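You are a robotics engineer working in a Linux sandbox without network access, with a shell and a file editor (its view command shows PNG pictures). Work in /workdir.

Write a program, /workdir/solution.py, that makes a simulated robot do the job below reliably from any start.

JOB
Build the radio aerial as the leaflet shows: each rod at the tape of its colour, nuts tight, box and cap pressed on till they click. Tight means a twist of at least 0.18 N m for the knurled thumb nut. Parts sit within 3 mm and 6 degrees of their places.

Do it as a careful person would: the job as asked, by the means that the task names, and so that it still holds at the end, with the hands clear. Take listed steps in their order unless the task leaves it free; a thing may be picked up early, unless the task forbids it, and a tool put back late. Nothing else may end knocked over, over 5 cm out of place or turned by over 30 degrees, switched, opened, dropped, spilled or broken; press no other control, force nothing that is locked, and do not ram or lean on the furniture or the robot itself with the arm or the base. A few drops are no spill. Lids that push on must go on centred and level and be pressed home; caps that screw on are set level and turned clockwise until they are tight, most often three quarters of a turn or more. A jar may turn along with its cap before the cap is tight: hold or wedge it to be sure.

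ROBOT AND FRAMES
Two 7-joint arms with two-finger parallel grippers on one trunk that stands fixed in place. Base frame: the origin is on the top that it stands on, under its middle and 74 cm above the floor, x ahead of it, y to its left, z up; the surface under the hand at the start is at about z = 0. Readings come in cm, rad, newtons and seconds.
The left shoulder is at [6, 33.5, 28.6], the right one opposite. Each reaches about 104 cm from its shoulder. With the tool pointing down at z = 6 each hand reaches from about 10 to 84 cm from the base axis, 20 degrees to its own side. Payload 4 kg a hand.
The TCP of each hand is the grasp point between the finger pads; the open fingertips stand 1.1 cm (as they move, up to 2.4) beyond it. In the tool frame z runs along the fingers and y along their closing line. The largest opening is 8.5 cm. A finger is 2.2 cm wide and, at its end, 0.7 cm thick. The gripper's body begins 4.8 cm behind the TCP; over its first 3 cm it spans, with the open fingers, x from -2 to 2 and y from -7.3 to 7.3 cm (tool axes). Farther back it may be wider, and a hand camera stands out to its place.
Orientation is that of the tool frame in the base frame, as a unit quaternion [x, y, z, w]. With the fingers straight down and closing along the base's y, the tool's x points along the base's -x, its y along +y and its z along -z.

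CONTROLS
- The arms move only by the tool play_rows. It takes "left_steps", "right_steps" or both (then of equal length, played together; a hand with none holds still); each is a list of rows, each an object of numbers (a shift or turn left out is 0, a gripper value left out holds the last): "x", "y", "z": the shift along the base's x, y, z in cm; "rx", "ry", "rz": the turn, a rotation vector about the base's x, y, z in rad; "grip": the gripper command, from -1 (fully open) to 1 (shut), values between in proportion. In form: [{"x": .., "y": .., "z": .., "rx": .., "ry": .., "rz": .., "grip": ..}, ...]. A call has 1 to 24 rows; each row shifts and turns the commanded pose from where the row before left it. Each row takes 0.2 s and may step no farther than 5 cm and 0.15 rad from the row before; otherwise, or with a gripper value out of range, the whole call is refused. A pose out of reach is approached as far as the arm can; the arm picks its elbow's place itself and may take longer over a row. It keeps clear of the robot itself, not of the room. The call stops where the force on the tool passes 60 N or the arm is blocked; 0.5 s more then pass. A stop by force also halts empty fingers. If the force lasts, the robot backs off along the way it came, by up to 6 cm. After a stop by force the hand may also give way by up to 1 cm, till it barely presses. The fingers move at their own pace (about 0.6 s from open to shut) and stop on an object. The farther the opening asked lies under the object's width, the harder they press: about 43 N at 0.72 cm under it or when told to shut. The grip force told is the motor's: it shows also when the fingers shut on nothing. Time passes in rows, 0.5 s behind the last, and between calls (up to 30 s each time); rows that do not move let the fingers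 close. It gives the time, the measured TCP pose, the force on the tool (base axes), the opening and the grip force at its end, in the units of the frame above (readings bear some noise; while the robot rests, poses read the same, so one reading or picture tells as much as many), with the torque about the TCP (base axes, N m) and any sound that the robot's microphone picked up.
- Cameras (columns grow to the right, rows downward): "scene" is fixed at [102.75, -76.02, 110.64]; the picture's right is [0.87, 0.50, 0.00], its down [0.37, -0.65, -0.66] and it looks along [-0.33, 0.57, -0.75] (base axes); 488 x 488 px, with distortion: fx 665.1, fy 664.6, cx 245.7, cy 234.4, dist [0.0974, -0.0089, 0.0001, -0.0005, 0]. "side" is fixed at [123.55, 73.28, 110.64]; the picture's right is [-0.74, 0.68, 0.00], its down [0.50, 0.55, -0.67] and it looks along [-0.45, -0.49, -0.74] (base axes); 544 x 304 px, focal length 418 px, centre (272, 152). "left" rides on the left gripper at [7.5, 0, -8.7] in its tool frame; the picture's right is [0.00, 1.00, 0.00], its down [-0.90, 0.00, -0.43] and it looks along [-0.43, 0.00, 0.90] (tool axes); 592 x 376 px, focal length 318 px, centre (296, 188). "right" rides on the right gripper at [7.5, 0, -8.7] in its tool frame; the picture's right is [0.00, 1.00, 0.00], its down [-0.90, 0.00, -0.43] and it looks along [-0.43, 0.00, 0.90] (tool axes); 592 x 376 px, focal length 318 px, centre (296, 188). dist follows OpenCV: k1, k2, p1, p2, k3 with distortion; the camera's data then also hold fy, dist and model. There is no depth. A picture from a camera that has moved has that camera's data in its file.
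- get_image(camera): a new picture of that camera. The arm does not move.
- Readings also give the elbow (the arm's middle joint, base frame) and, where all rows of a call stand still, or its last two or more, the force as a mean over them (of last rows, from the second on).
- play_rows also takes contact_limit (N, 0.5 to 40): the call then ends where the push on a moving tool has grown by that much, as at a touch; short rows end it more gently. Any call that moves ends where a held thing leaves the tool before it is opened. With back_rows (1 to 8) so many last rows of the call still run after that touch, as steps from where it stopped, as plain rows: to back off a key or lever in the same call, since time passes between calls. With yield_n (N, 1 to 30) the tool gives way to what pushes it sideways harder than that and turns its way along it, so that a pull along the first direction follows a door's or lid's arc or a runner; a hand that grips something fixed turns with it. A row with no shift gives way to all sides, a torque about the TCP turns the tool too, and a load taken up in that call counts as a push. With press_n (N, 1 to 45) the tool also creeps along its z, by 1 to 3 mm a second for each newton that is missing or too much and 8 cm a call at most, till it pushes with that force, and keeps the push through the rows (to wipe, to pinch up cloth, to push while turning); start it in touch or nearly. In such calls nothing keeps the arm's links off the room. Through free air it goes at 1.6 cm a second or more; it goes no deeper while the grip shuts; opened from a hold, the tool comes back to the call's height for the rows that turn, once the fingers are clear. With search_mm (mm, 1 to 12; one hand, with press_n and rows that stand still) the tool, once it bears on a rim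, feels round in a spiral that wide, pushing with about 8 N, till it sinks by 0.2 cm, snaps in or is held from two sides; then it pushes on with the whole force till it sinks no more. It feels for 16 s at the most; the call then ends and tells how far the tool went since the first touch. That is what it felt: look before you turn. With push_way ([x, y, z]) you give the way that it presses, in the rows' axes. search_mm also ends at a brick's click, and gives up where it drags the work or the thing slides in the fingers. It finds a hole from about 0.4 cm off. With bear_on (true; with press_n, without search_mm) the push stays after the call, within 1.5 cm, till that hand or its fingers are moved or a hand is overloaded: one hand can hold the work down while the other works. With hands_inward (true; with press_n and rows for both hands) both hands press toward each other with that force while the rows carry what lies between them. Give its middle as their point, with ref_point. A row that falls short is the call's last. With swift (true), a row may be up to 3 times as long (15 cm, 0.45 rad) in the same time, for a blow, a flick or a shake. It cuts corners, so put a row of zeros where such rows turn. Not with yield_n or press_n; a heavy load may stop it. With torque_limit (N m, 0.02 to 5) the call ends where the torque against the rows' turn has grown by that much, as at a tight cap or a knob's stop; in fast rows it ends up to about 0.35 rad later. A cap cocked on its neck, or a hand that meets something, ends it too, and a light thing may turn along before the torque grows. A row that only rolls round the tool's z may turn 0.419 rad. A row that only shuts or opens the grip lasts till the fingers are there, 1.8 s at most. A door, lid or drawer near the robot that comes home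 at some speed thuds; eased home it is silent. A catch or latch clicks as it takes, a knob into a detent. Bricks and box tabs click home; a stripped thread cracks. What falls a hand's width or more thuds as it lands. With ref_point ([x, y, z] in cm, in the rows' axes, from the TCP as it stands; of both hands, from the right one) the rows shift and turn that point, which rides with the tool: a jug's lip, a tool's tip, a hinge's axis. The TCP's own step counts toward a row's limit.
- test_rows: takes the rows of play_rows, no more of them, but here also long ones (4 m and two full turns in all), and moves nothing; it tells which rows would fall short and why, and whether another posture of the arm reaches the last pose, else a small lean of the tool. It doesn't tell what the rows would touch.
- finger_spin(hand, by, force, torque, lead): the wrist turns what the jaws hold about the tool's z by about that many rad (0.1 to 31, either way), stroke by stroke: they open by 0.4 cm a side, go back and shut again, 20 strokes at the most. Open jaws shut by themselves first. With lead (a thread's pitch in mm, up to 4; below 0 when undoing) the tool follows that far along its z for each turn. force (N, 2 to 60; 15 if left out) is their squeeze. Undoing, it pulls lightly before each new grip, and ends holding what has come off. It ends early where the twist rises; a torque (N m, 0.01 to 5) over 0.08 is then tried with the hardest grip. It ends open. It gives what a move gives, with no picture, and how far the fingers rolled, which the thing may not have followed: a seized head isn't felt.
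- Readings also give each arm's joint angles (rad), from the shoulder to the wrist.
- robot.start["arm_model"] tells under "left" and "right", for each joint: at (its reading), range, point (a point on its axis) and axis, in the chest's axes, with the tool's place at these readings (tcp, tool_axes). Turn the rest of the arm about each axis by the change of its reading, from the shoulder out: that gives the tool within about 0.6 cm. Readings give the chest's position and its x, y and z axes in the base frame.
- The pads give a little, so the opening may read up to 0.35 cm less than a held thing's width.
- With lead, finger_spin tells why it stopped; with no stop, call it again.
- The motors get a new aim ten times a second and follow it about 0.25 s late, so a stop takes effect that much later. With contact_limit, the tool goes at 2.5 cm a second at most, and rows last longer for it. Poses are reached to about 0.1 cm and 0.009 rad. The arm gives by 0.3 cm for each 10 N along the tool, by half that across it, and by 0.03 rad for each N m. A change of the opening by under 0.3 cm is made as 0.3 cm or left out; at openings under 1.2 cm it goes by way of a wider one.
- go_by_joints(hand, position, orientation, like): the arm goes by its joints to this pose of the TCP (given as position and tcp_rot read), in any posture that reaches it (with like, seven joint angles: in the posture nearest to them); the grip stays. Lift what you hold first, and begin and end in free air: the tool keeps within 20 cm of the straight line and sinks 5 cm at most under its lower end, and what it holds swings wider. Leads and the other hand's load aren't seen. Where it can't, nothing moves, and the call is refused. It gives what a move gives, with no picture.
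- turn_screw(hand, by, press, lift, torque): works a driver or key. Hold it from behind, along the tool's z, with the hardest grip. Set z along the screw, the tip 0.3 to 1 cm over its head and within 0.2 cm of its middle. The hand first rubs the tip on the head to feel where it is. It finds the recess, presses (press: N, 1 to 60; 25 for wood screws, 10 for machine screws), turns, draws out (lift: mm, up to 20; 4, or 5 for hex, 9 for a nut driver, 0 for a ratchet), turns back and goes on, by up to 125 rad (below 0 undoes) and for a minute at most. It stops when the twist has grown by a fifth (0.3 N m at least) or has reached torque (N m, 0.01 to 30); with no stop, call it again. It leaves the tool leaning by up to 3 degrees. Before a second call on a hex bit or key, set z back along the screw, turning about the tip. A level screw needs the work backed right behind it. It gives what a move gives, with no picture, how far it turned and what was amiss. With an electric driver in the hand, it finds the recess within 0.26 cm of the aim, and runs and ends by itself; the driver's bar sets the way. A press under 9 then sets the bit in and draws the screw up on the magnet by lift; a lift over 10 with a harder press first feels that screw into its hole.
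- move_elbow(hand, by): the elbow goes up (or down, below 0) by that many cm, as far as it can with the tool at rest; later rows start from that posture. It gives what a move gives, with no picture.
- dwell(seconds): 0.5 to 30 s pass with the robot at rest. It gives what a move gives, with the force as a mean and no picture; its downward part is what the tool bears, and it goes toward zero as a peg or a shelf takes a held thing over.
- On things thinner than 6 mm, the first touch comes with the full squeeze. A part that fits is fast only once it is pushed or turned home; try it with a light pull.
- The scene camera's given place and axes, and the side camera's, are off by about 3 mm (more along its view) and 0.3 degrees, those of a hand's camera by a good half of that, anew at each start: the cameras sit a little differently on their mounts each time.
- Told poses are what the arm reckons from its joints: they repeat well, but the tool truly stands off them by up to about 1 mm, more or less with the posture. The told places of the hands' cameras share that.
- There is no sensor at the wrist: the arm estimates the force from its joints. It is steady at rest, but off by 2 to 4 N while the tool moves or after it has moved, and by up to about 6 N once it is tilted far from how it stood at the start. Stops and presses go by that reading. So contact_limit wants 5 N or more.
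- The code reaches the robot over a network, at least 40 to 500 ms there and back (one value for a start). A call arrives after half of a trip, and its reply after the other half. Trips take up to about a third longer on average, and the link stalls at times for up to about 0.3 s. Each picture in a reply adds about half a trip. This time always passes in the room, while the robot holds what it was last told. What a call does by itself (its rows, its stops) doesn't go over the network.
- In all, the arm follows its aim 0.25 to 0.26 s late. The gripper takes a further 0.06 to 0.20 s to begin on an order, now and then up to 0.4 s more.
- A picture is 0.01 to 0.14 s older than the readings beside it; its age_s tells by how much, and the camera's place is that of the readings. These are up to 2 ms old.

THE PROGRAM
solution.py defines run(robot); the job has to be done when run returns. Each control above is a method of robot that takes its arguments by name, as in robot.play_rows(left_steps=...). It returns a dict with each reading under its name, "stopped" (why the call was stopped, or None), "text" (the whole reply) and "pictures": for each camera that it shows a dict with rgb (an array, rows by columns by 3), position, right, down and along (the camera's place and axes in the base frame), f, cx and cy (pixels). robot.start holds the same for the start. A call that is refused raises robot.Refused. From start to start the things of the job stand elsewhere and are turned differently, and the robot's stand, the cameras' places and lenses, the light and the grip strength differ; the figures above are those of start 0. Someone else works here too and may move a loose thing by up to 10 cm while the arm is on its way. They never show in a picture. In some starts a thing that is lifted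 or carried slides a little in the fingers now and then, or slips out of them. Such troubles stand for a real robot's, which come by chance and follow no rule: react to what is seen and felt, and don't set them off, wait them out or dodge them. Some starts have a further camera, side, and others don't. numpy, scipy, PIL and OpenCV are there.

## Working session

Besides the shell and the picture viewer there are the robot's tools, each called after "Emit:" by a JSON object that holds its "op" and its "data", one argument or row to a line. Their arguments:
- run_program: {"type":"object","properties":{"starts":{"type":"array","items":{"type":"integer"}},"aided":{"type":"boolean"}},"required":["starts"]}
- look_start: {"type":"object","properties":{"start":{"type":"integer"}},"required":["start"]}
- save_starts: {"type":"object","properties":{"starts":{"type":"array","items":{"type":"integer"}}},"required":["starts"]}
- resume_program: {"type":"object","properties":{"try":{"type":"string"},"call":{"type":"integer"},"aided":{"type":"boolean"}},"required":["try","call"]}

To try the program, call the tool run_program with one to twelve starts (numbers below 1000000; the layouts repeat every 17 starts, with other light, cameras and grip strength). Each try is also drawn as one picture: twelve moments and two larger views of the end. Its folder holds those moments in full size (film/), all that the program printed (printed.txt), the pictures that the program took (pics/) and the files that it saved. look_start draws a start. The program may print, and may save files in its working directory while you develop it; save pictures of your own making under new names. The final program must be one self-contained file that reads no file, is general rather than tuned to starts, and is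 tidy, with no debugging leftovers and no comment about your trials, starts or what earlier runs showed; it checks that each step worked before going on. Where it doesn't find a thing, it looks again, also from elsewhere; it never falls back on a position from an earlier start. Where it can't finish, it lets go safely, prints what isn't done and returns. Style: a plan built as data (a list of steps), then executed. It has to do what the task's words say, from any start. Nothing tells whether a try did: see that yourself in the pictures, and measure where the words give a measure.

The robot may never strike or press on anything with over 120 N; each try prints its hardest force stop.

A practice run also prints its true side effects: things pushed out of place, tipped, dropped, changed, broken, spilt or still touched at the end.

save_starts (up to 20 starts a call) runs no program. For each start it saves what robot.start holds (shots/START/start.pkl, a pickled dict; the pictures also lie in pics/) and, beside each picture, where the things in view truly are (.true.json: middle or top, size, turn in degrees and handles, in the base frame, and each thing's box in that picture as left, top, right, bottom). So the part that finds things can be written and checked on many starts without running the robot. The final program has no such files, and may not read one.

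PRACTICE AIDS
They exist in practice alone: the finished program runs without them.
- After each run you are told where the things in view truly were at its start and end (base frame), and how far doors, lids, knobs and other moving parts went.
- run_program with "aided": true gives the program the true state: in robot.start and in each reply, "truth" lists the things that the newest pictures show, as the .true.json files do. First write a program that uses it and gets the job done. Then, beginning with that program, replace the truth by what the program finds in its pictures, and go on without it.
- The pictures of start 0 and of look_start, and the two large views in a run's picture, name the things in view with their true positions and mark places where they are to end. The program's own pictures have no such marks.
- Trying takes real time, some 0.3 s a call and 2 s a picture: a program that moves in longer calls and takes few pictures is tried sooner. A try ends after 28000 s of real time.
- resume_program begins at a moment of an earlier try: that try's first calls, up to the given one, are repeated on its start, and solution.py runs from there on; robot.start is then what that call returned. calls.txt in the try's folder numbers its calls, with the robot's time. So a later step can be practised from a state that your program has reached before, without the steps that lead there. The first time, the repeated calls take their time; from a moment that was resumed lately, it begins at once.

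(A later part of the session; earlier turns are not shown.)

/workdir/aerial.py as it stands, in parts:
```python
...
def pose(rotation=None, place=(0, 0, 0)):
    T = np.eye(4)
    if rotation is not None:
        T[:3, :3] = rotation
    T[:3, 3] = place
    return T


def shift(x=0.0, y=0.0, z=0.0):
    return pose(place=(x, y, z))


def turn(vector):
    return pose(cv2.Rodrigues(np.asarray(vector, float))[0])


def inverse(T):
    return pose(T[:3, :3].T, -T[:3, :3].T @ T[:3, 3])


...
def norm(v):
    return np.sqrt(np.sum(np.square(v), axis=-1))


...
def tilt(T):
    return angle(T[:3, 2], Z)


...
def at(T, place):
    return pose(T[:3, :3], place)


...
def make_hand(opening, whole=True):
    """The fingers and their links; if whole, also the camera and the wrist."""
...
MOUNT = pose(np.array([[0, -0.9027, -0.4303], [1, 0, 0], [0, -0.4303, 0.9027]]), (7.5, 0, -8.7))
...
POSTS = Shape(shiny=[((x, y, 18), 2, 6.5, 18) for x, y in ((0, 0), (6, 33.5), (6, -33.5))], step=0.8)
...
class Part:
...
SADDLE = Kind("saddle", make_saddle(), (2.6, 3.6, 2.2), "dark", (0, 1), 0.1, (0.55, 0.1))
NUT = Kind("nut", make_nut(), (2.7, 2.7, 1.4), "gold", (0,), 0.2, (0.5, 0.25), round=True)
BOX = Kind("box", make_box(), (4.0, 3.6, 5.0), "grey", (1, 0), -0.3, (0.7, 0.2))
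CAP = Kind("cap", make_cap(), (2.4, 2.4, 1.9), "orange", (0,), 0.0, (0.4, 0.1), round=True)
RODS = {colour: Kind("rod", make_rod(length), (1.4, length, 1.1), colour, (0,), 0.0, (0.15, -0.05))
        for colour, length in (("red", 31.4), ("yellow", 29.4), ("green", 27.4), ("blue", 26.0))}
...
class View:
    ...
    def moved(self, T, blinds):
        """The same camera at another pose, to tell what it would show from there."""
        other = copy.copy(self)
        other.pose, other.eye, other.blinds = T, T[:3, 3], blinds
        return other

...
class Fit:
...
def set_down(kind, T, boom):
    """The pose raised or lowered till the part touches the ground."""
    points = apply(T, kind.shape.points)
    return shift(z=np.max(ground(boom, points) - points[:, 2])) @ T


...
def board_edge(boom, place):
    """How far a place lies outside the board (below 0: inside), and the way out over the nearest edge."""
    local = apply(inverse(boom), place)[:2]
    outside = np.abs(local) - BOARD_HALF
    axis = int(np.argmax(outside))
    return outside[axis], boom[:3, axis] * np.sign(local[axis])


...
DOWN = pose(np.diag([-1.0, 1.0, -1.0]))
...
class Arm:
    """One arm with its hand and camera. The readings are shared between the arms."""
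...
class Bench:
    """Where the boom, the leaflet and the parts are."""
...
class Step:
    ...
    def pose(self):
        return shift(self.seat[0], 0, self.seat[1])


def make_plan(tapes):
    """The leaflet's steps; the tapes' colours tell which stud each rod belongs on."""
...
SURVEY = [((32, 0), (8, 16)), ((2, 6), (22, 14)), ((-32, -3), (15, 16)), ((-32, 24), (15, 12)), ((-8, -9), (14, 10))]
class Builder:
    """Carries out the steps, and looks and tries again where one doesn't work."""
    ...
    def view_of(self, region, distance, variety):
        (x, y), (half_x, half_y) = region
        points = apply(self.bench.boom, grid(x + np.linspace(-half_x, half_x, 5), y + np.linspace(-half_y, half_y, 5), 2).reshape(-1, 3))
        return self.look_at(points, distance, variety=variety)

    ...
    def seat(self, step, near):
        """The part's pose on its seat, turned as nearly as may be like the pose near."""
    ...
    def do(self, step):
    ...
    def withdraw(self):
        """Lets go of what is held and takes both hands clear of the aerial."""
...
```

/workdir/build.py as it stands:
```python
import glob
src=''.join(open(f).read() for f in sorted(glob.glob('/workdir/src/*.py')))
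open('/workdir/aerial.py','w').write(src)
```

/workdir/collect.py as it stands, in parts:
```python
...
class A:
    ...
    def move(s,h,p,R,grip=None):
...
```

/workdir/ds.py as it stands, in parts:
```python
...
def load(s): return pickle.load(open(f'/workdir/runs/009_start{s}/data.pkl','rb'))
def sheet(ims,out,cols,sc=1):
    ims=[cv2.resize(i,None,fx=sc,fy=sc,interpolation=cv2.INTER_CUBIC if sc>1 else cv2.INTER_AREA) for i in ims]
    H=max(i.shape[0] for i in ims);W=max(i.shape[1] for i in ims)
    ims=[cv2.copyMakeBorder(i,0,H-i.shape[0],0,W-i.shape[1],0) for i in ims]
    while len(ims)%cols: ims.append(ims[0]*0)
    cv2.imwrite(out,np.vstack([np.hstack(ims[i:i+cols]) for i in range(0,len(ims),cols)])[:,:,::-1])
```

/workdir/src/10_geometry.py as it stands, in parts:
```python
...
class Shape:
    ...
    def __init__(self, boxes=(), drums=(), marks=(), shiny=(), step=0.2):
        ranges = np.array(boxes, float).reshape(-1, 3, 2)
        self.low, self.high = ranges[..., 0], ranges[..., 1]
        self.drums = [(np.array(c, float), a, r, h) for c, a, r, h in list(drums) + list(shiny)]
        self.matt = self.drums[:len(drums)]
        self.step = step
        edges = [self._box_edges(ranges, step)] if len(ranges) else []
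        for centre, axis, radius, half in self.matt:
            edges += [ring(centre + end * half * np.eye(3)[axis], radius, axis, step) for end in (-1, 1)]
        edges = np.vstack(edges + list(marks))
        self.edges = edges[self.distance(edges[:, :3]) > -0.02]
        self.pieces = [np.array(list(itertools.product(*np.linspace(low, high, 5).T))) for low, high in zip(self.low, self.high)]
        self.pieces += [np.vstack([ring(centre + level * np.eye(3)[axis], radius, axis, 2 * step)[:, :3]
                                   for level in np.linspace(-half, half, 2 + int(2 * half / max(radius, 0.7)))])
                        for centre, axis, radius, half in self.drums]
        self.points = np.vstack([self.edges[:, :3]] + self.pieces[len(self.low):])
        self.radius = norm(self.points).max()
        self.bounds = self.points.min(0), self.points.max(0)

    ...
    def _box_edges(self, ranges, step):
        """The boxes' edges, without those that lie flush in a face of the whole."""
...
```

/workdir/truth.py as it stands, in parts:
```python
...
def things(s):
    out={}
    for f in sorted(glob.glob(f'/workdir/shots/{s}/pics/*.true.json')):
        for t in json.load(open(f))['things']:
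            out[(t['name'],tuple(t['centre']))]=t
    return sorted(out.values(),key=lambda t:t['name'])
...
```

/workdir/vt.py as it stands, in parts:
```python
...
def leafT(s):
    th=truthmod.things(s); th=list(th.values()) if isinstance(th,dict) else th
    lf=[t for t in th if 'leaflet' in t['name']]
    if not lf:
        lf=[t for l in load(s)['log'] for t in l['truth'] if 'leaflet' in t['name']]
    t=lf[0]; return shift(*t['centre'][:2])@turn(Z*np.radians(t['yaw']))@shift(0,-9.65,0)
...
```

```bash
cd /workdir && cat src/80_job.py; cat truth.py
```

```text
# ---------------------------------------------------------------- the job

@dataclass(frozen=True, eq=False)
class Step:
    """One part goes down on a post of the aerial."""
    name: str
    kind: Kind
    seat: tuple             # its middle once it is in place: along the boom, and up
    rise: float             # how far above the seat it meets the post's top
    short: float            # how far above the seat it is let go
    fasten: str = None      # "screw" or "snap"

    @property
    def pose(self):
        return shift(self.seat[0], 0, self.seat[1])


def make_plan(tapes):
    """The leaflet's steps; the tapes' colours tell which stud each rod belongs on."""
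    studs = dict(zip(tapes, STUDS))
    return ([Step(f"saddle at the {colour} tape", SADDLE, (u, 4.8), 3.6, 0.1) for colour, u in studs.items()]
            + [Step(f"{colour} rod", RODS[colour], (studs[colour], 5.81), 2.85, 0.38) for colour in ("red", "yellow", "green", "blue")]
            + [Step(f"thumb nut on the {colour} rod", NUT, (u, 7.05), 1.75, 0.55, "screw") for colour, u in studs.items()]
            + [Step("feed box", BOX, (PIN, 6.23), 0.8, 0.1, "snap"), Step("weather cap", CAP, (PIN, 8.3), 1.4, 0.1, "snap")])


TRIES = 12                  # for each step
TIGHT = 0.32                # N m
NUDGES = [(0, 0), (0, 0), (0.12, 0), (-0.12, 0), (0, 0.12), (0, -0.12), (0.22, 0), (-0.22, 0), (0.12, 0.14), (-0.12, -0.14),
          (0.12, -0.14), (-0.12, 0.14)]
SURVEY = [((32, 0), (8, 16)), ((2, 6), (22, 14)), ((-32, -3), (15, 16)), ((-32, 24), (15, 12)), ((-8, -9), (14, 10))]


class Builder:
    """Carries out the steps, and looks and tries again where one doesn't work."""

    def __init__(self, robot):
        self.robot = robot
        readings = dict(robot.start)
        self.arms = [Arm(robot, name, readings) for name in ("left", "right")]
        self.active = self.arms[0]
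        self.bench = None

    # ---- getting about

    def use(self, arm):
        for other in self.arms:
            if other is not arm and norm(other.tool[:3, 3] - other.parking()[:3, 3]) > 3:
                self.travel(other, other.parking())
        self.active = arm

    def travel(self, arm, T):
        way = clear_way(self.bench, arm, arm.stance(T))
        if way is None:
            raise Trouble(f"there is no clear way for the {arm.name} hand")
        arm.follow(way, 3.0 if arm.held else 4.5)

    def can_go(self, arm, poses):
        way = clear_way(self.bench, arm, arm.stance(poses[0]))
        return way is not None and arm.can_follow(way + [arm.stance(T) for T in poses[1:]])

    def look_at(self, points, distance, arms=None, variety=0):
        for arm, T in itertools.islice(outlooks(self.bench, arms or self.arms, self.active, points, distance, variety), 8):
            self.use(arm)
            if self.can_go(arm, [T]):
                self.travel(arm, T)
                arm.set_opening(WIDEST if distance > 30 else max(arm.opening, 6.0))
                return arm.look()
        raise Trouble("no hand gets a view of the place")

    # ---- finding things

    def fixed_views(self):
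        names = [name for name in self.robot.start["pictures"] if name not in ("left", "right")]
        return [View(self.robot.get_image(camera=name)["pictures"][name]) for name in names]

    def find_bench(self):
        """Finds the board, the leaflet and the parts, and gives the tapes' colours."""
        fixed = [View(picture) for name, picture in self.robot.start["pictures"].items() if name not in ("left", "right")]
        views = fixed + [arm.view for arm in self.arms]
        boom = find_board(views)
        for attempt in range(3):
            if boom is None:
                for arm in self.arms:
                    here, there = arm.now(), arm.stance(shift(4 * attempt, -12 * arm.side * attempt, 3) @ arm.parking())
                    arm.follow([np.array([*here[:2], max(here[2], there[2]), *here[3:]]), there], 4.5)
                fixed = self.fixed_views()
                views = fixed + [arm.look() for arm in self.arms]
                boom = find_board(views)
        if boom is None:
            raise Trouble("the board with the boom is not to be seen")
        self.bench = Bench(boom, find_leaflet(boom, views))
        for variety in range(3):
            views = fixed + [self.view_of(region, 42 - 4 * variety, variety) for region in SURVEY]
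            self.bench.boom = refit_boom(self.bench.boom, views[len(fixed):], self.bench.aerial()[1:]).pose
            self.bench.leaflet = find_leaflet(self.bench.boom, views)
            for view in views[len(fixed):]:
                self.bench.update(view)
            tapes = tape_colours(self.bench.boom, views[len(fixed):])
            if tapes:
                return tapes
        raise Trouble("the tapes' colours are not clear")

    def view_of(self, region, distance, variety):
        (x, y), (half_x, half_y) = region
        points = apply(self.bench.boom, grid(x + np.linspace(-half_x, half_x, 5), y + np.linspace(-half_y, half_y, 5), 2).reshape(-1, 3))
        return self.look_at(points, distance, variety=variety)

    def candidates(self, kind):
        """The loose parts of a kind: those that gave least trouble first, then those farthest from the rack."""
        parts = [part for part in self.bench.loose if part.kind is kind]
        return sorted(parts, key=lambda part: (part.failures // 2, apply(inverse(self.bench.boom), part.place)[0]))

    def find(self, kind, last_seen):
        """A loose part of this kind; if none is known, it is looked for, first where it was last."""
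        regions = [(apply(inverse(self.bench.boom), last_seen)[:2], (13, 13))] if last_seen is not None else []
        for variety, region in itertools.product(range(4), regions + SURVEY):
            if not self.candidates(kind):
                self.bench.update(self.view_of(region, 42 - 3.5 * variety, variety))
        if not self.candidates(kind):
            raise LookupError(f"no loose {kind.name} is to be seen")
        return self.candidates(kind)[0]

    def inspect(self, part, seat):
        """Looks at a part from close by, with the hand that is likely to take it."""
        near = [arm for arm in self.arms if arm.reaches(at(DOWN, part.place + 4 * Z), -7)]
        arms = [arm for arm in near if arm.reaches(at(DOWN, seat[:3, 3] + 7 * Z))] or near
        points = part.place + grid((-3, 0, 3), (-3, 0, 3)).reshape(-1, 3)
        self.bench.update(self.look_at(points, 21, arms, part.failures), part)
        if part not in self.bench.loose:
            raise Trouble(f"the {part.kind.name} is not where it was")

    # ---- taking and setting down

    def choose(self, part, moves):
        """The first of the moves that the arm can make."""
        for move in moves:
            pick, put = part.pose @ move.grasp, move.goal @ move.grasp
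            self.use(move.arm)
            move.arm.set_opening(move.opening)
            if self.can_go(move.arm, [backed_off(pick, STAND_OFF), pick, shift(z=4) @ pick, shift(z=5) @ put, put]):
                return move
        return None

    def pick(self, part, move):
        arm, planned = move.arm, part.pose
        self.travel(arm, backed_off(part.pose @ move.grasp, STAND_OFF))
        view = arm.look()
        found = self.bench.refit(part, view, Colours(view, self.bench.boom, self.bench.fixtures()), True)
        if found is None:
            self.bench.update(view, part)
            raise Trouble(f"the {part.kind.name} is not where it was")
        part.pose = min((found.pose @ twin for twin in part.kind.twins(72)), key=lambda T: norm(rotvec(T @ inverse(planned))))
        T = part.pose @ move.grasp
        beside, above = self.bench.room(make_hand(round(move.opening, 1)), T, self.bench.cloud(part))
        if norm(part.place - planned[:3, 3]) > 1.2 or norm(rotvec(part.pose @ inverse(planned))) > 0.3 or beside < 0:
            raise Trouble(f"the {part.kind.name} lies otherwise than it seemed")
        T = shift(z=max(0.15 - above, 0)) @ T
        arm.glide(backed_off(T, STAND_OFF - 0.5))
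        if arm.creep(T, 0.45) > 0.35:
            raise Trouble(f"the fingers met something on their way to the {part.kind.name}")
        arm.set_opening(0)
        if abs(arm.opening - move.width + 0.05) > 0.3:
            arm.set_opening(max(move.opening, arm.opening + 0.8))
            raise Trouble(f"the fingers did not close on the {part.kind.name} as they should")
        miss = apply(inverse(arm.tool), (part.pose @ move.grasp)[:3, 3])
        arm.held, arm.grasp = part, move.grasp @ shift(-miss[0], 0, -miss[2])
        self.bench.loose.remove(part)
        arm.glide(shift(z=4.5) @ arm.tool, 1.2)

    def check_grasp(self, arm, view):
        """Measures how the part sits in the fingers. Gives it as a blind for other things."""
        shape, expected = arm.held.kind.shape, view.tool @ inverse(arm.grasp)
        as_taken = fit(shape, expected, [view], (0.3, 0.02, 0.008, 0.003, 0.006, 0.003), reaches=(6, 4, 3, 2, 2), axes=view.tool)
        starts = [as_taken.pose]
        if as_taken.share < 0.6:
            starts += [at(turn(pitch * view.tool[:3, 1]) @ expected, expected[:3, 3] + view.tool[:3, :3] @ (x, 0, z))
                       for x in (-0.5, 0, 0.5) for z in (-0.4, 0, 0.4, 0.8) for pitch in (-0.25, 0, 0.25)]
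        slid = max((fit(shape, T, [view], (0.5, 0.02, 0.3, 0.005, 0.2, 0.005), reaches=(5, 4, 3, 2, 2), axes=view.tool) for T in starts), key=merit)
        differs = norm(slid.pose[:3, 3] - as_taken.pose[:3, 3]) > 0.25 or angle(slid.pose[:3, 2], as_taken.pose[:3, 2]) > 0.08
        found = slid if differs and slid.share > as_taken.share + 0.05 else as_taken
        if found.share > 0.35:
            arm.grasp = inverse(found.pose) @ view.tool
        return [(shape, view.tool @ inverse(arm.grasp))]

    def let_go(self, arm, gap=1.0):
        """Opens the fingers and draws them back. Gives the part, at the pose where it was let go."""
        part, arm.held = arm.held, None
        part.pose = arm.tool @ inverse(arm.grasp)
        arm.set_opening(arm.opening + gap)
        return part

    def put_down(self, arm, goal):
        self.travel(arm, shift(z=5) @ goal @ arm.grasp)
        view = arm.look()
        self.bench.update(view, held=self.check_grasp(arm, view))
        if self.bench.room(arm.held.kind.shape, goal, self.bench.cloud())[0] < 0.8:
            raise Trouble("the place to set the part down is taken")
        arm.glide(shift(z=1.5) @ goal @ arm.grasp)
        arm.creep(shift(z=-0.1) @ goal @ arm.grasp, 0.2)
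        part = self.let_go(arm)
        part.pose, part.seen_from = set_down(part.kind, at(goal, part.place), self.bench.boom), 21
        self.bench.loose.append(part)
        arm.glide(backed_off(arm.tool, STAND_OFF))

    # ---- mounting

    def seat(self, step, near):
        """The part's pose on its seat, turned as nearly as may be like the pose near."""
        T = self.bench.boom @ step.pose
        for below, local in self.bench.mounted.items():
            if step.kind.name == "rod" and below.kind is SADDLE and below.seat[0] == step.seat[0]:
                T = at(self.bench.boom @ local, T[:3, 3])
        if step.kind.round:
            return at(turn(swing(near[:3, 2], T[:3, 2])) @ near, T[:3, 3])
        return min((T @ twin for twin in step.kind.twins()), key=lambda T: norm(rotvec(T @ inverse(near))))

    def thread_on(self, arm, step, goal):
        """Lowers the held part over its post. At a touch it backs off, measures again and tries a little to the side."""
        self.travel(arm, shift(z=step.rise + 1.3) @ goal @ arm.grasp)
        height = step.rise + 1.3
        for nudge in NUDGES:
            view = arm.look()
            if not self.bench.track_boom(view, self.check_grasp(arm, view)):
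                raise Trouble("the boom is not where it was")
            seated = self.seat(step, goal) @ arm.grasp
            seated = shift(*(seated[:3, :2] @ nudge * (1, 1, 0))) @ seated
            above = lambda: arm.tool[2, 3] - seated[2, 3]
            for level in (height - 0.3, height - 0.7, height - 1.0):
                if level > step.rise + 0.2 or level == height - 0.3:
                    arm.creep(shift(z=level) @ seated, 0.2)
            if above() > step.rise - 0.4:
                arm.creep(shift(z=max(step.rise - 0.5, step.short)) @ seated, 0.1)
            for _ in range(3):
                before = above()
                if step.short + 0.15 < before < step.rise - 0.3:
                    arm.creep(shift(z=step.short) @ seated, 0.2)
                if above() > before - 0.15:
                    break
            if above() < step.short + 0.22:
                return
            height = above() + 1.0
            arm.glide(shift(z=1.0) @ arm.tool, 0.5)
        raise Trouble(f"the {step.kind.name} does not go on")

    def measure_seated(self, arm, step, expected):
        """Looks at a part on its post, and gives its pose in the boom's frame, or None if it isn't there."""
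        view = arm.look()
        self.bench.track_boom(view, [(step.kind.shape, expected)])
        seat = self.seat(step, expected)
        fits = [fit(step.kind.shape, shift(z=z) @ seat, [view], (0.03, 0.03, 0.5, 0.01, 0.01, 0.06), self.bench.aerial(), (4, 3, 2, 2))
                for z in (0, 0.3, 0.6, 0.9)]
        found = max(fits, key=merit)
        return inverse(self.bench.boom) @ found.pose if found.share > 0.4 else None

    def screw(self, arm, step, nut):
        """Runs the nut down and tightens it."""
        for _ in range(3):
            local = self.measure_seated(arm, step, nut.pose)
            height = local[2, 3] if local is not None else step.seat[1] + step.short
            nut.pose = self.bench.boom @ shift(step.seat[0], 0, height)
            lean = swing(arm.tool[:3, 2], -Z)
            T = at(turn(lean) @ arm.tool, nut.place + (NUT.hold - NUT.depths[0] + fingertip(NUT.size[0])) * Z)
            for level in (1.5, 0.4, 0):
                arm.creep(shift(z=level) @ T, 0.4)
            for _ in range(5):
                stopped = arm.call("finger_spin", hand=arm.name, by=31.0, torque=TIGHT, lead=1.0)
                if stopped:
                    break
            arm.set_opening(4.0)
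            arm.glide(shift(z=4) @ arm.tool)
            local = self.measure_seated(arm, step, nut.pose)
            if stopped and "twist" in stopped and local is not None and local[2, 3] < step.seat[1] + 0.22:
                return
        raise Trouble("the nut does not tighten")

    def press(self, arm, forces):
        """Presses down with growing force till a click is heard."""
        for force in forces:
            if not any("snap" in sound or "click" in sound for sound in arm.sounds):
                arm.play([{}] * 6, press_n=force, push_way=[0, 0, -1])
        return any("snap" in sound or "click" in sound for sound in arm.sounds)

    def press_with_fingertips(self, arm, step, part):
        top = (self.bench.boom @ step.pose)[:3, 3] + (step.kind.size[2] / 2 + fingertip(0)) * Z
        T = at(turn(swing(arm.tool[:3, 2], -Z)) @ arm.tool, top)
        arm.glide(shift(z=2) @ T)
        arm.set_opening(0)
        arm.creep(T, 0.2)
        clicked = self.press(arm, (25, 35, 45))
        arm.glide(shift(z=3) @ arm.tool)
        arm.set_opening(5.0)
        return clicked

    def mount(self, arm, step, goal):
        arm.sounds.clear()
        self.thread_on(arm, step, goal)
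        clicked = step.fasten == "snap" and self.press(arm, (14, 20, 26))
        part = self.let_go(arm)
        arm.glide(backed_off(arm.tool, 4.5))
        if step.fasten == "screw":
            self.screw(arm, step, part)
        if step.fasten == "snap" and not clicked:
            clicked = self.press_with_fingertips(arm, step, part)
        local = self.measure_seated(arm, step, part.pose)
        if local is None or local[2, 3] > step.seat[1] + 0.3 or (step.fasten == "snap" and not clicked):
            part.pose = part.pose if local is None else self.bench.boom @ local
            self.bench.loose.append(part)
            raise Trouble(f"the {part.kind.name} does not sit as it should")
        self.bench.mounted[step] = at(flattened(step.kind, local), step.pose[:3, 3])

    # ---- a whole step

    def advance(self, part, step):
        """Makes one move with a part: on to its seat, to a better place, or with a neighbour out of its way."""
        seat = self.bench.boom @ step.pose
        self.inspect(part, seat)
        move = self.choose(part, Planner(self.bench, self.arms, self.active, part).first_moves(seat))
        if move is None:
            others = sorted((other for other in self.bench.loose if other is not part), key=lambda other: norm(other.place - part.place))
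            if not others or norm(others[0].place - part.place) > 9:
                raise Trouble(f"no hand can take the {part.kind.name}")
            part = others[0]
            self.inspect(part, part.pose)
            move = self.choose(part, Planner(self.bench, self.arms, self.active, part).moves_aside())
            if move is None:
                raise Trouble(f"no hand can take the {part.kind.name}")
        self.pick(part, move)
        if move.final:
            self.mount(move.arm, step, move.goal)
        else:
            self.put_down(move.arm, move.goal)

    def recover(self):
        """Gets the working hand free, and sets down what it holds."""
        arm = self.active
        if arm.tool[2, 3] < 12.5:
            arm.glide(tool_at(arm.drawn_in(arm.near(shift(z=min(5, 13 - arm.tool[2, 3])) @ arm.tool))), 1.2)
        if arm.held:
            planner = Planner(self.bench, [arm], arm, arm.held)
            here = arm.tool @ inverse(arm.grasp)
            for spot in planner.spots(here, here, 8):
                for goal in planner.lying(spot, flattened(arm.held.kind, inverse(self.bench.boom) @ here)):
                    T = goal @ arm.grasp
                    if planner.usable(arm, T, shift(z=5) @ T) and planner.room(arm, shift(z=0.15) @ T, arm.opening, arm.opening + 1) >= 0:
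                        return self.put_down(arm, goal)

    def do(self, step):
        part, last_seen, trouble = None, None, None
        for _ in range(TRIES):
            try:
                if trouble:
                    self.recover()
                if trouble or part not in self.bench.loose:
                    part = self.find(step.kind, last_seen)
                trouble = None
                self.advance(part, step)
                if step in self.bench.mounted:
                    return
            except (Trouble, self.robot.Refused) as error:
                trouble = error
                if part is not None:
                    part.failures += 1
                    last_seen = part.place if part in self.bench.loose else self.active.tool[:3, 3]
        raise LookupError(str(trouble))

    def withdraw(self):
        """Lets go of what is held and takes both hands clear of the aerial."""
        for act in (self.recover, lambda: self.use(None)):
            try:
                act()
            except (Trouble, self.robot.Refused) as error:
                print(f"While withdrawing: {error}.")


def run(robot):
    builder = Builder(robot)
    try:
        plan = make_plan(builder.find_bench())
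    except (Trouble, robot.Refused) as error:
        print(f"Nothing is done: {error}.")
        return
    for index, step in enumerate(plan):
        try:
            builder.do(step)
        except LookupError as error:
            print(f"Not done ({error}): " + ", ".join(left.name for left in plan[index:]) + ".")
            break
    else:
        print("The aerial is built.")
    builder.withdraw()
import json,glob,pickle
def things(s):
    out={}
    for f in sorted(glob.glob(f'/workdir/shots/{s}/pics/*.true.json')):
        for t in json.load(open(f))['things']:
            out[(t['name'],tuple(t['centre']))]=t
    return sorted(out.values(),key=lambda t:t['name'])
if __name__=='__main__':
  for s in range(17):
    d=pickle.load(open(f'/workdir/shots/{s}/start.pkl','rb'))
    print('---',s,list(d['pictures']),d['left_position'],d['right_position'],d['chest position'], d['arm_model']['left']['point'][1])
    for t in things(s):
        print('  ',t['name'],t['centre'],t['size'],t['yaw'],t['tilt'],t['foot_top_z'], {k:v for k,v in t.items() if k not in ('name','centre','size','yaw','tilt','foot_top_z','box')} or '')
```

View /workdir/start0/pics/000_scene.png

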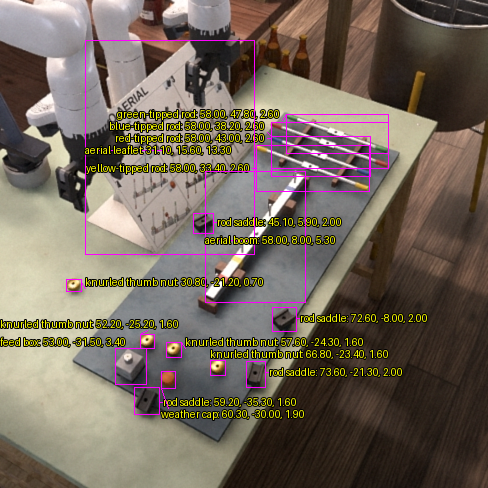

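```bash
cd /workdir && python3 - <<'E'
import re
p='src/10_geometry.py'
s=open(p).read()
s=s.replace("edges = [self._box_edges(ranges, step)] if len(ranges) else []","edges = [self._box_edges(ranges, step) if len(ranges) else np.zeros((0, 6))]")
open(p,'w').write(s)
E
python3 build.py && time python3 -c "
import aerial as A
print(len(A.POSTS.skin), len(A.make_hand(5.0).points), len(A.make_hand(5.0).edges))
for k in (A.BOOM,A.CRADLE,A.RACK,A.LEAFLET,A.LEAFLET_STAND,A.SADDLE.shape,A.RODS['red'].shape): print(len(k.skin),len(k.points))
"; ls view | head -80; ls; cat dev.py | head -80; cat vt.py; cat ds.py
```

```text
546 986 746
1586 1570
760 448
528 344
2520 412
1714 400
418 366
548 820
a.png
all_a.png
all_b.png
b.png
s0_left.png
s0_right.png
s0_scene.png
s0_side.png
__pycache__
aerial.py
build.py
cal1.pkl
cal1.py
cal2.py
collect.py
crop.py
dev.py
ds.py
exp1.py
joint.py
mont.py
ortho.py
padcal.pkl
pics
runs
shots
solution.py
src
start0
t1.py
t2.py
t3.py
t4.pkl
t4.py
t5.py
t6.py
t7.py
t8.py
truth.py
view
vt.py
import numpy as np, cv2, os, sys, json, pickle
from scipy.spatial.transform import Rotation as Rot
def down(yaw,pitch=0,roll=0): return Rot.from_euler('z',yaw,degrees=True)*Rot.from_euler('y',pitch,degrees=True)*Rot.from_euler('x',roll,degrees=True)*Rot.from_quat([0,1,0,0])
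class D:
    def __init__(s,robot): s.robot=robot; s.r=robot.start; s.n=0
    def pose(s,h): return np.array(s.r[h+'_position']),Rot.from_quat(s.r[h+'_tcp_rot'])
    def rep(s,h,tag=''):
        r=s.r; print(tag,'t',r['time'],r[h+'_position'],r[h+'_tcp_rot'],'F',r[h+'_contact_force'],'T',r[h+'_torque'],'w',r[h+'_gripper_width'],r[h+'_gripper_force'],'q',r[h+'_joint angles'],'STOP' if r['stopped'] else '',r['stopped'] or '')
        known=('hardest','stops so','time','left_','right_','chest','left joints','right joints')
        ex=[l for l in r['text'].split('\n') if not l.startswith(known)]
        if ex: print('    ',ex)
    def move(s,h,p,R=None,step=4,grip=None,tag='',**kw):
        p0,R0=s.pose(h); R=R0 if R is None else R; d=np.array(p)-p0; w=(R*R0.inv()).as_rotvec()
        n=int(max(np.ceil(np.linalg.norm(d)/step),np.ceil(np.linalg.norm(w)/0.14),1))
        row=dict(zip(['x','y','z','rx','ry','rz'],map(float,np.r_[d,w]/n)))
        if grip is not None: row['grip']=grip
        rows=[row]*n
        for i in range(0,n,24):
            s.r=s.robot.play_rows(**{h+'_steps':rows[i:i+24]},**kw)
            if s.r['stopped']: break
        s.rep(h,'move '+tag)
    def grip(s,h,g):
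        s.r=s.robot.play_rows(**{h+'_steps':[{'grip':g}]}); s.rep(h,'grip')
    def call(s,h,name,**kw):
        s.r=getattr(s.robot,name)(**kw); s.rep(h,name)
    def shot(s,cam,name):
        r=s.robot.get_image(camera=cam)
        d={k:v for k,v in {**s.r,**r}.items() if k!='pictures'}; d['pic']=r['pictures'][cam]
        pickle.dump(d,open(f'{name}.pkl','wb')); cv2.imwrite(f'{name}.png',d['pic']['rgb'][:,:,::-1]); return d
    def aim(s,h,target,dist,yaw,pitch,v=0.0):
        R=down(yaw,pitch); ray=np.array([-0.43,0,0.9])+v*np.array([-0.9,0,-0.43]); ray/=np.linalg.norm(ray)
        pt=np.array([7.5,0,-8.7])+dist*ray
        s.move(h,np.array(target)-R.apply(pt),R)
    def aimR(s,h,target,dist,R,v=0.0):
        ray=np.array([-0.43,0,0.9])+v*np.array([-0.9,0,-0.43]); ray/=np.linalg.norm(ray)
        pt=np.array([7.5,0,-8.7])+dist*ray
        s.move(h,np.array(target)-R.apply(pt),R)
    def truth(s,name,near):
        c=[t for t in s.r['truth'] if name in t['name']]
        if not c: print('   no truth',name); return
        t=min(c,key=lambda t:np.linalg.norm(np.array(t['centre'][:2])-near[:2])); print('   TRUTH',t['name'],t['centre'],t['yaw'],t['tilt'],t['foot_top_z']); return t
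    def rows(s,h,rows,tag='',**kw):
        s.r=s.robot.play_rows(**{h+'_steps':rows},**kw); s.rep(h,'rows '+tag)
def g(w): return float(np.clip(1-2*w/8.5,-1,1))
from aerial import *
from ds import *
np.set_printoptions(precision=3,suppress=True,linewidth=170)
def overlay(view,items,sc=4,half=None,centre=None,gam=0.8):
    allp=[view.trace(view.edges_of(s,T,b),T)[0] for s,T,b in items]
    P=np.vstack(allp[:1])
    if centre is None: centre=(P.min(0)+P.max(0))/2
    if half is None: half=(P.max(0)-P.min(0)).max()/2+8
    half=np.broadcast_to(half,2)
    o=np.round(centre-half).astype(int); n=(2*half).astype(int)
    M=np.array([[1/sc,0,o[0]+0.5/sc-0.5],[0,1/sc,o[1]+0.5/sc-0.5]])
    im=cv2.warpAffine(view.rgb,M,(int(n[0]*sc),int(n[1]*sc)),flags=cv2.INTER_CUBIC|cv2.WARP_INVERSE_MAP)
    im=(255*(np.clip(im,0,255)/255)**gam).astype(np.uint8)
    for k,P in enumerate(allp):
        for p in P:
            q=((p-o+0.5)*sc-0.5)
            cv2.circle(im,(int(round(q[0])),int(round(q[1]))),1,[(255,0,255),(0,255,255),(255,255,0),(0,255,0)][k%4],-1)
    return im
def boomT(truth):
    b=[t for t in truth if 'boom' in t['name']][0]
    return shift(*b['centre'][:2])@turn(Z*np.radians(b['yaw']))
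def toolT(pic): return View(pic).pose@inverse(MOUNT)
import truth as truthmod
CAL=pickle.load(open('/workdir/padcal.pkl','rb'))
def hview(s,l):
    T=toolT(l['pic']); return View(l['pic'],T@inverse(CAL[s,l['hand']])@inverse(T),[(make_hand(l['width'],False),T)])
def leafT(s):
    th=truthmod.things(s); th=list(th.values()) if isinstance(th,dict) else th
    lf=[t for t in th if 'leaflet' in t['name']]
    if not lf:
        lf=[t for l in load(s)['log'] for t in l['truth'] if 'leaflet' in t['name']]
    t=lf[0]; return shift(*t['centre'][:2])@turn(Z*np.radians(t['yaw']))@shift(0,-9.65,0)
def known(s,B):
    L=leafT(s)
    return [(BOOM,B),(CRADLE,B),(RACK,B),(LEAFLET,L@LEAFLET_LEAN),(LEAFLET_STAND,L)]+[(RODS[c].shape,B@shift(u,0,2.6)) for c,u in(('yellow',25.4),('blue',30.2),('red',35),('green',39.8))]
import pickle,numpy as np,cv2
ST=[0,1,2,4,5,6,7,8,9,10,12,15]
def load(s): return pickle.load(open(f'/workdir/runs/009_start{s}/data.pkl','rb'))
def sheet(ims,out,cols,sc=1):
    ims=[cv2.resize(i,None,fx=sc,fy=sc,interpolation=cv2.INTER_CUBIC if sc>1 else cv2.INTER_AREA) for i in ims]
    H=max(i.shape[0] for i in ims);W=max(i.shape[1] for i in ims)
    ims=[cv2.copyMakeBorder(i,0,H-i.shape[0],0,W-i.shape[1],0) for i in ims]
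    while len(ims)%cols: ims.append(ims[0]*0)
    cv2.imwrite(out,np.vstack([np.hstack(ims[i:i+cols]) for i in range(0,len(ims),cols)])[:,:,::-1])
real	0m0.546s
user	0m0.608s
sys	0m0.063s
```

```bash
cd /workdir && ls runs runs/00[1-4]*/ | head -80; ls pics | head -30
```

```text
runs:
002_start0
003_start0
004_start0
005_start0
006_start0
007_start0
008_start0
009_start0
009_start1
009_start10
009_start12
009_start15
009_start2
009_start4
009_start5
009_start6
009_start7
009_start8
009_start9
010_start0

runs/002_start0/:
calls.txt
film
film.png
pics
printed.txt
solution.py

runs/003_start0/:
calls.txt
film
film.png
pics
printed.txt
sad0.pkl
sad0.png
solution.py

runs/004_start0/:
box0.pkl
box0.png
box1.pkl
box1.png
box2.pkl
box2.png
box3.pkl
box3.png
calls.txt
film
film.png
nut0.pkl
nut0.png
nut1.pkl
nut1.png
nut2.pkl
nut2.png
nut3.pkl
nut3.png
pics
pin0.pkl
pin0.png
pin1.pkl
pin1.png
pin2.pkl
pin2.png
pin3.pkl
pin3.png
printed.txt
rod0.pkl
rod0.png
rod1.pkl
rod1.png
rod2.pkl
rod2.png
rod3.pkl
rod3.png
sad0.pkl
sad0.png
```

```bash
cd /workdir && ls runs/002_start0/pics pics; cat runs/002_start0/printed.txt | cut -c1-200 | head -20
```

```text
pics:

runs/002_start0/pics:
000_left.json
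000_left.png
000_right.json
000_right.png
000_scene.json
000_scene.png
000_side.json
000_side.png
005_left.json
005_left.png
007_left.json
007_left.png
010_left.json
010_left.png
012_left.json
012_left.png
015_left.json
015_left.png
017_right.json
017_right.png
/workdir/runs/002_start0 ['.link', 'solution.py', 'printed.txt', 'pics'] True 3.13.15 (main, Aug  5 2026, 12:25:43) [GCC 15.3.0] 2
['Refused', 'start']
[{"name": "rod saddle", "centre": [72.6, -8.0, 2.0], "size": [2.6, 3.6, 2.2], "yaw": -23.0, "tilt": 0, "foot_top_z": [0.9, 3.1]}, {"name": "red-tipped rod", "centre": [58.0, 43.0, 2.6], "size": [1.4, 
time: 1.7
left_position: [54.99, 19.95, 31.97]
left_tcp_rot: [0.001, 1.0, -0.001, -0.001]
left_contact_force: [1.7, 0.3, 0.5]
left_torque: [0.15, 0.26, -0.09]
left_gripper_width: 8.52
left_gripper_force: 0.1
left_joint angles: [-0.105, 0.565, -0.682, 1.168, 0.344, 1.52, 2.628]
left_elbow: [28.0, 35.99, 64.29]
right_position: [41.93, -18.92, 31.93]
right_tcp_rot: [0.001, 1.0, 0.0, 0.001]
right_contact_force: [0.0, 0.0, 0.0]
right_torque: [0.0, 0.02, 0.01]
right_gripper_width: 8.52
right_gripper_force: 0.0
right_joint angles: [-0.269, 0.284, -0.838, 1.587, 0.215, 1.365, 2.546]
right_elbow: [16.7, -36.7, 69.1]
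```

```bash
cd /workdir && python3 - <<'E'
from ds import *
ims=[cv2.imread(f'runs/002_start0/pics/{n}.png')[:,:,::-1] for n in ('005_left','007_left','010_left','012_left')]
sheet(ims,'view/a.png',2,1.3)
E
```

```text
(no output)
```

View /workdir/view/a.png

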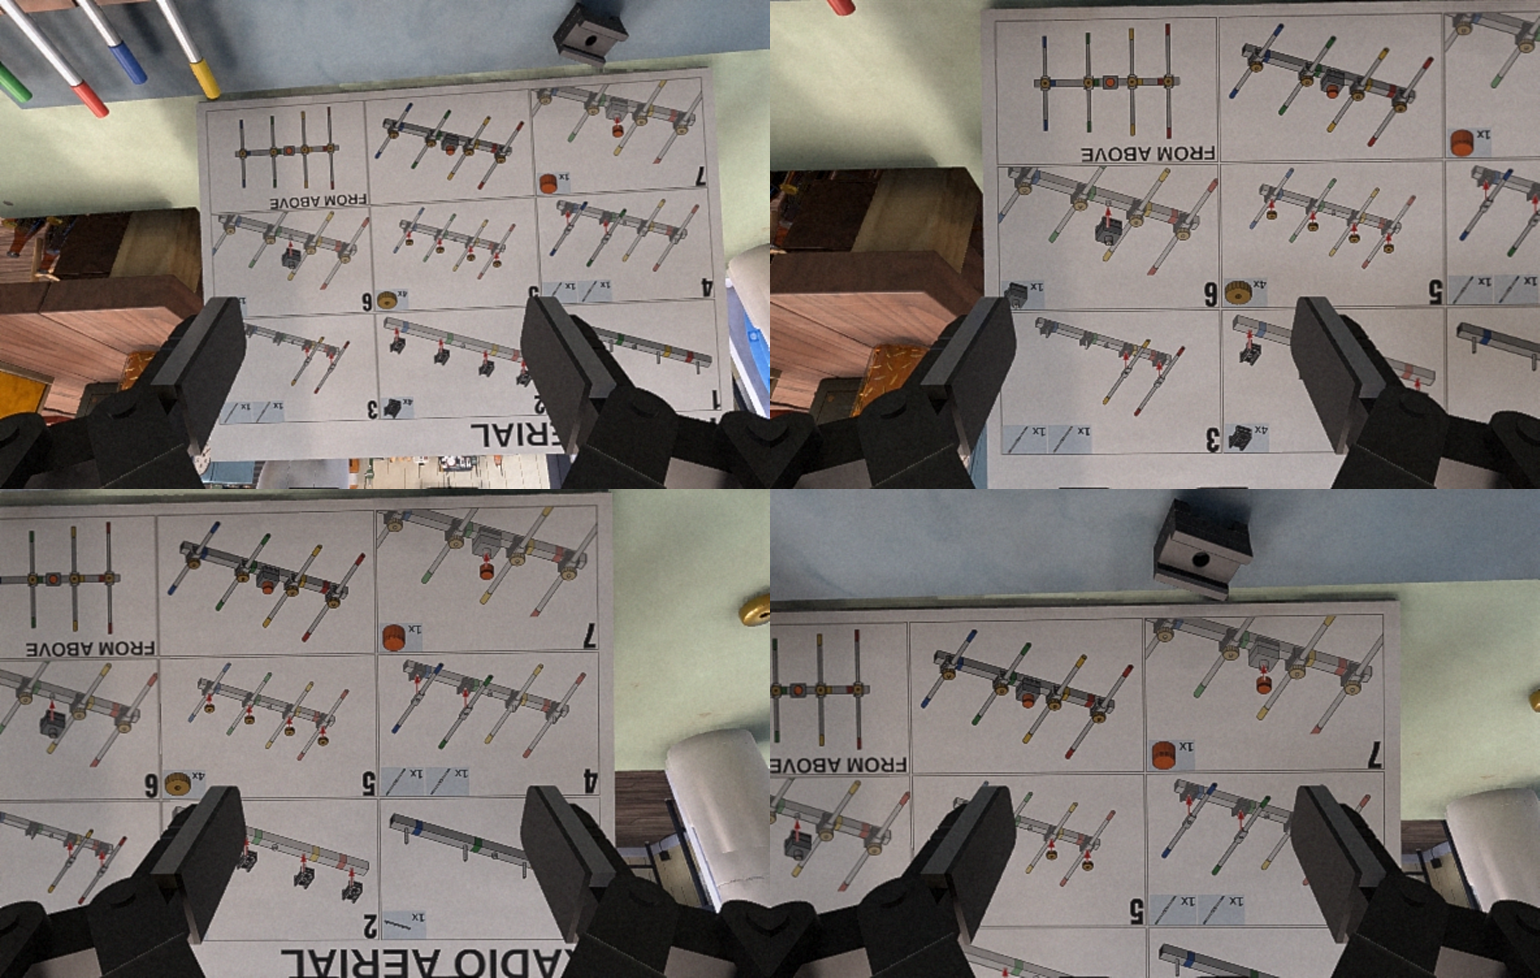

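```bash
cd /workdir && cat > mock.py <<'E'
"""Kinematic dry run of the planner on the layouts' true places."""
import sys,time,pickle,collections
import aerial as A
from aerial import *
import truth as truthmod
from vt import leafT
np.set_printoptions(precision=1,suppress=True,linewidth=170)
class Refused(Exception): pass
class Mock:
    Refused=Refused
    def __init__(s,n):
        s.start=pickle.load(open(f'/workdir/shots/{n}/start.pkl','rb')); s.r={k:v for k,v in s.start.items() if k!='pictures'}; s.t=0; s.width=0; s.calls=0
        s.T={h:pose(Rotation.from_quat(s.r[h+'_tcp_rot']).as_matrix(),s.r[h+'_position']) for h in('left','right')}
    def reply(s,**k):
        s.calls+=1; s.t+=0.8
        for h,T in s.T.items(): s.r[h+'_position']=list(T[:3,3]); s.r[h+'_tcp_rot']=list(Rotation.from_matrix(T[:3,:3]).as_quat())
        return {**s.r,'stopped':None,'text':'','heard':'snap',**k}
    def play_rows(s,left_steps=None,right_steps=None,**k):
        h='left' if left_steps else 'right'
        for r in left_steps or right_steps:
            w=np.array([r.get(k,0) for k in('rx','ry','rz')]); d=np.array([r.get(k,0) for k in 'xyz'])
            assert norm(w)<0.15 and norm(d)<5,(w,d)
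            s.T[h]=at(turn(w)@s.T[h],s.T[h][:3,3]+d); s.t+=0.2
            q=list(s.r[h+'_joint angles']); q[6]+=w@s.T[h][:3,2]*(1); s.r[h+'_joint angles']=q
            if 'grip' in r: s.r[h+'_gripper_width']=s.width if r['grip']==1 else (1-r['grip'])*4.25
        return s.reply()
    def test_rows(s,**k): return {'text':'ok'}
    def finger_spin(s,**k): return s.reply(stopped='twist')
def layout(n):
    th=truthmod.things(n)
    try:
        import ds
        for l in ds.load(n)['log']:
            for t in l['truth']:
                if not any(o['name']==t['name'] and norm(np.subtract(o['centre'],t['centre']))<1 for o in th): th.append(t)
    except FileNotFoundError: pass
    return th
def bench_of(n,alt=0):
    th=layout(n)
    b=[t for t in th if 'boom' in t['name']][0]
    B=shift(*b['centre'][:2])@turn(Z*np.radians(b['yaw']))
    try: L=leafT(n)
    except Exception: L=B@shift(0,17,0)
    bench=Bench(B,L)
    for t in th:
        kind=SADDLE if 'saddle' in t['name'] else NUT if 'nut' in t['name'] else BOX if 'box' in t['name'] else CAP if 'cap' in t['name'] else None
        if kind is None: continue
        T=turn(Z*np.radians(t['yaw'])); h=t['foot_top_z'][1]-t['foot_top_z'][0]
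        if t['tilt']>50:
            ax=X if abs(h-kind.size[1])<abs(h-kind.size[0]) else Y
            T=T@turn(ax*np.radians(t['tilt'])*(1 if alt==0 else -1))
        elif t['tilt']>3:
            T=turn(np.cross(Z,board_edge(B,np.array(t['centre']))[1])*np.radians(t['tilt']))@T
        bench.loose.append(Part(kind,set_down(kind,at(T,t['centre']),B),20))
    for c,u in(('yellow',25.4),('blue',30.2),('red',35),('green',39.8)): bench.loose.append(Part(RODS[c],B@shift(u,0,2.6)@turn(0.26*Y),20))
    return bench
def take(self,picture=None):
    T=self.tool; self.view=self.view.moved(T@MOUNT,[]); self.view.tool=T; return self.view
Arm.look=take
A.Colours=lambda *a:None
Bench.update=lambda *a,**k:None
Bench.refit=lambda self,part,*a:Fit(part.pose,1,100)
Bench.track_boom=lambda *a:True
Builder.check_grasp=lambda *a:[]
Builder.measure_seated=lambda self,arm,step,expected: inverse(self.bench.boom)@self.seat(step,expected)
pick0=Builder.pick; out=[]
def pick(self,part,move):
    self.robot.width=move.width
    out.append(f"{move.arm.name[0]}{'' if move.final else '*'}"+(f"({np.degrees(tilt(part.pose@move.grasp@DOWN)):.0f}/{np.degrees(tilt(move.goal@move.grasp@DOWN)):.0f})" if max(tilt(part.pose@move.grasp@DOWN),tilt(move.goal@move.grasp@DOWN))>0.1 else ''))
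    pick0(self,part,move)
Builder.pick=pick
rec0=Builder.recover
def rec(self):
    e=sys._getframe(1).f_locals.get('trouble')
    if e: out.append(f'[{e}]')
    rec0(self)
Builder.recover=rec
if __name__=='__main__':
  for n in map(int,sys.argv[2:]):
    t0=time.time(); robot=Mock(n); b=Builder(robot); b.bench=bench_of(n,int(sys.argv[1])); out.clear()
    cnt=collections.Counter(p.kind.name for p in b.bench.loose)
    for region in SURVEY:
        try: b.view_of(region,42,0)
        except Trouble as e: out.append(f'survey{region}:{e}')
    for step in make_plan(('red','yellow','green','blue')):
        out.append('|'+step.kind.name[0].upper())
        try: b.do(step)
        except LookupError as e: out.append(f'FAIL {e}')
    b.withdraw()
    line=' '.join(out)
    print(n,f'cpu {time.time()-t0:.0f} robot {robot.t:.0f} calls {robot.calls}',dict(cnt) if sum(cnt.values())!=14 else '',line[:900],flush=True)
E
timeout 550 python3 mock.py 0 0
```

```text
(no output)
```

```bash
cd /workdir && cat > prof.py <<'E'
import faulthandler,sys,runpy,signal,cProfile,pstats
def h(*a): raise KeyboardInterrupt
signal.signal(signal.SIGALRM,h); signal.alarm(int(sys.argv[1]))
sys.argv=sys.argv[2:]
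p=cProfile.Profile(); p.enable()
try: runpy.run_path(sys.argv[0],run_name='__main__')
except KeyboardInterrupt:
    import traceback; print(''.join(traceback.format_exc().splitlines(True)[-40:])[-2500:])
p.disable()
import io; s=io.StringIO(); pstats.Stats(p,stream=s).sort_stats('cumtime').print_stats('aerial',22); print('\n'.join(l[:130] for l in s.getvalue().splitlines()[6:]))
E
python3 prof.py 40 mock.py 0 0
```

```text
  File "<frozen runpy>", line 98, in _run_module_code
  File "<frozen runpy>", line 88, in _run_code
  File "mock.py", line 87, in <module>
    try: b.do(step)
         ~~~~^^^^^^
  File "/workdir/aerial.py", line 1642, in do
    self.advance(part, step)
    ~~~~~~~~~~~~^^^^^^^^^^^^
  File "/workdir/aerial.py", line 1603, in advance
    move = self.choose(part, Planner(self.bench, self.arms, self.active, part).first_moves(seat))
  File "/workdir/aerial.py", line 1422, in choose
    for move in moves:
                ^^^^^
  File "/workdir/aerial.py", line 1214, in first_moves
    yield from itertools.islice(self.routes(self.part.pose, seat, stops), 8)
  File "/workdir/aerial.py", line 1208, in routes
    leads_on[id(move.goal)] = any(self.routes(move.goal, seat, stops - 1, [spot]))
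                              ~~~^^^^^^^^^^^^^^^^^^^^^^^^^^^^^^^^^^^^^^^^^^^^^^^^^
  File "/workdir/aerial.py", line 1201, in routes
    yield from self.moves(source, [seat @ twin for twin in self.part.kind.twins()], True)
  File "/workdir/aerial.py", line 1170, in moves
    rooms[key] = max(((self.room(move.arm, source @ move.grasp, move.width, move.width + gap), gap) for gap in (1.6, 1.0)),
                 ~~~^^^^^^^^^^^^^^^^^^^^^^^^^^^^^^^^^^^^^^^^^^^^^^^^^^^^^^^^^^^^^^^^^^^^^^^^^^^^^^^^^^^^^^^^^^^^^^^^^^^^^^^
                     key=lambda found: min(found[0], 0.4) + 0.4 * found[1] * (found[0] >= 0))
                     ^^^^^^^^^^^^^^^^^^^^^^^^^^^^^^^^^^^^^^^^^^^^^^^^^^^^^^^^^^^^^^^^^^^^^^^^
  File "/workdir/aerial.py", line 1170, in <genexpr>
    rooms[key] = max(((self.room(move.arm, source @ move.grasp, move.width, move.width + gap), gap) for gap in (1.6, 1.0)),
                       ~~~~~~~~~^^^^^^^^^^^^^^^^^^^^^^^^^^^^^^^^^^^^^^^^^^^^^^^^^^^^^^^^^^^^^
  File "/workdir/aerial.py", line 1140, in room
    beside, above = self.bench.room(make_hand(round(hand, 1)), backed_off(T, back), self.cloud)
                    ~~~~~~~~~~~~~~~^^^^^^^^^^^^^^^^^^^^^^^^^^^^^^^^^^^^^^^^^^^^^^^^^^^^^^^^^^^^
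  File "/workdir/aerial.py", line 1008, in room
    return shape.distance(near).min(initial=2), np.min(points[:, 2] - ground(self.boom, points))
           ~~~~~~~~~~~~~~^^^^^^
  File "/workdir/aerial.py", line 161, in distance
    d = np.maximum(self.low - points[:, None], points[:, None] - self.high)
  File "/workdir/prof.py", line 2, in h
    def h(*a): raise KeyboardInterrupt
               ^^^^^^^^^^^^^^^^^^^^^^^
KeyboardInterrupt

   ncalls  tottime  percall  cumtime  percall filename:lineno(function)
        5    0.000    0.000   38.057    7.611 /workdir/aerial.py:1633(do)
       12    0.000    0.000   38.051    3.171 /workdir/aerial.py:1599(advance)
       14    0.000    0.000   36.082    2.577 /workdir/aerial.py:1420(choose)
       16    0.000    0.000   35.691    2.231 /workdir/aerial.py:1212(first_moves)
   215/31    0.010    0.000   35.690    1.151 /workdir/aerial.py:1198(routes)
      784    0.189    0.000   33.874    0.043 /workdir/aerial.py:1147(moves)
    35459    4.674    0.000   28.016    0.001 /workdir/aerial.py:1002(room)
    10163    0.247    0.000   27.684    0.003 /workdir/aerial.py:1136(room)
     9614    0.022    0.000   21.426    0.002 /workdir/aerial.py:1170(<genexpr>)
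    44433    4.360    0.000   13.416    0.000 /workdir/aerial.py:157(distance)
   441478    1.091    0.000    5.138    0.000 /workdir/aerial.py:49(norm)
   143785    3.911    0.000    3.938    0.000 /workdir/aerial.py:41(apply)
    23282    0.025    0.000    3.127    0.000 /workdir/aerial.py:1133(usable)
    35545    0.350    0.000    2.937    0.000 /workdir/aerial.py:901(stance)
    35551    0.098    0.000    2.152    0.000 /workdir/aerial.py:65(swing)
       19    0.001    0.000    2.074    0.109 /workdir/aerial.py:1347(look_at)
    48082    0.112    0.000    1.924    0.000 /workdir/aerial.py:918(reaches)
       38    0.052    0.001    1.533    0.040 /workdir/aerial.py:1264(outlooks)
       14    0.000    0.000    1.499    0.107 /workdir/aerial.py:1409(inspect)
    72195    0.231    0.000    1.228    0.000 /workdir/aerial.py:53(angle)
      159    0.015    0.000    1.144    0.007 /workdir/aerial.py:1191(lying)
   110638    0.095    0.000    1.018    0.000 /workdir/aerial.py:33(turn)
```

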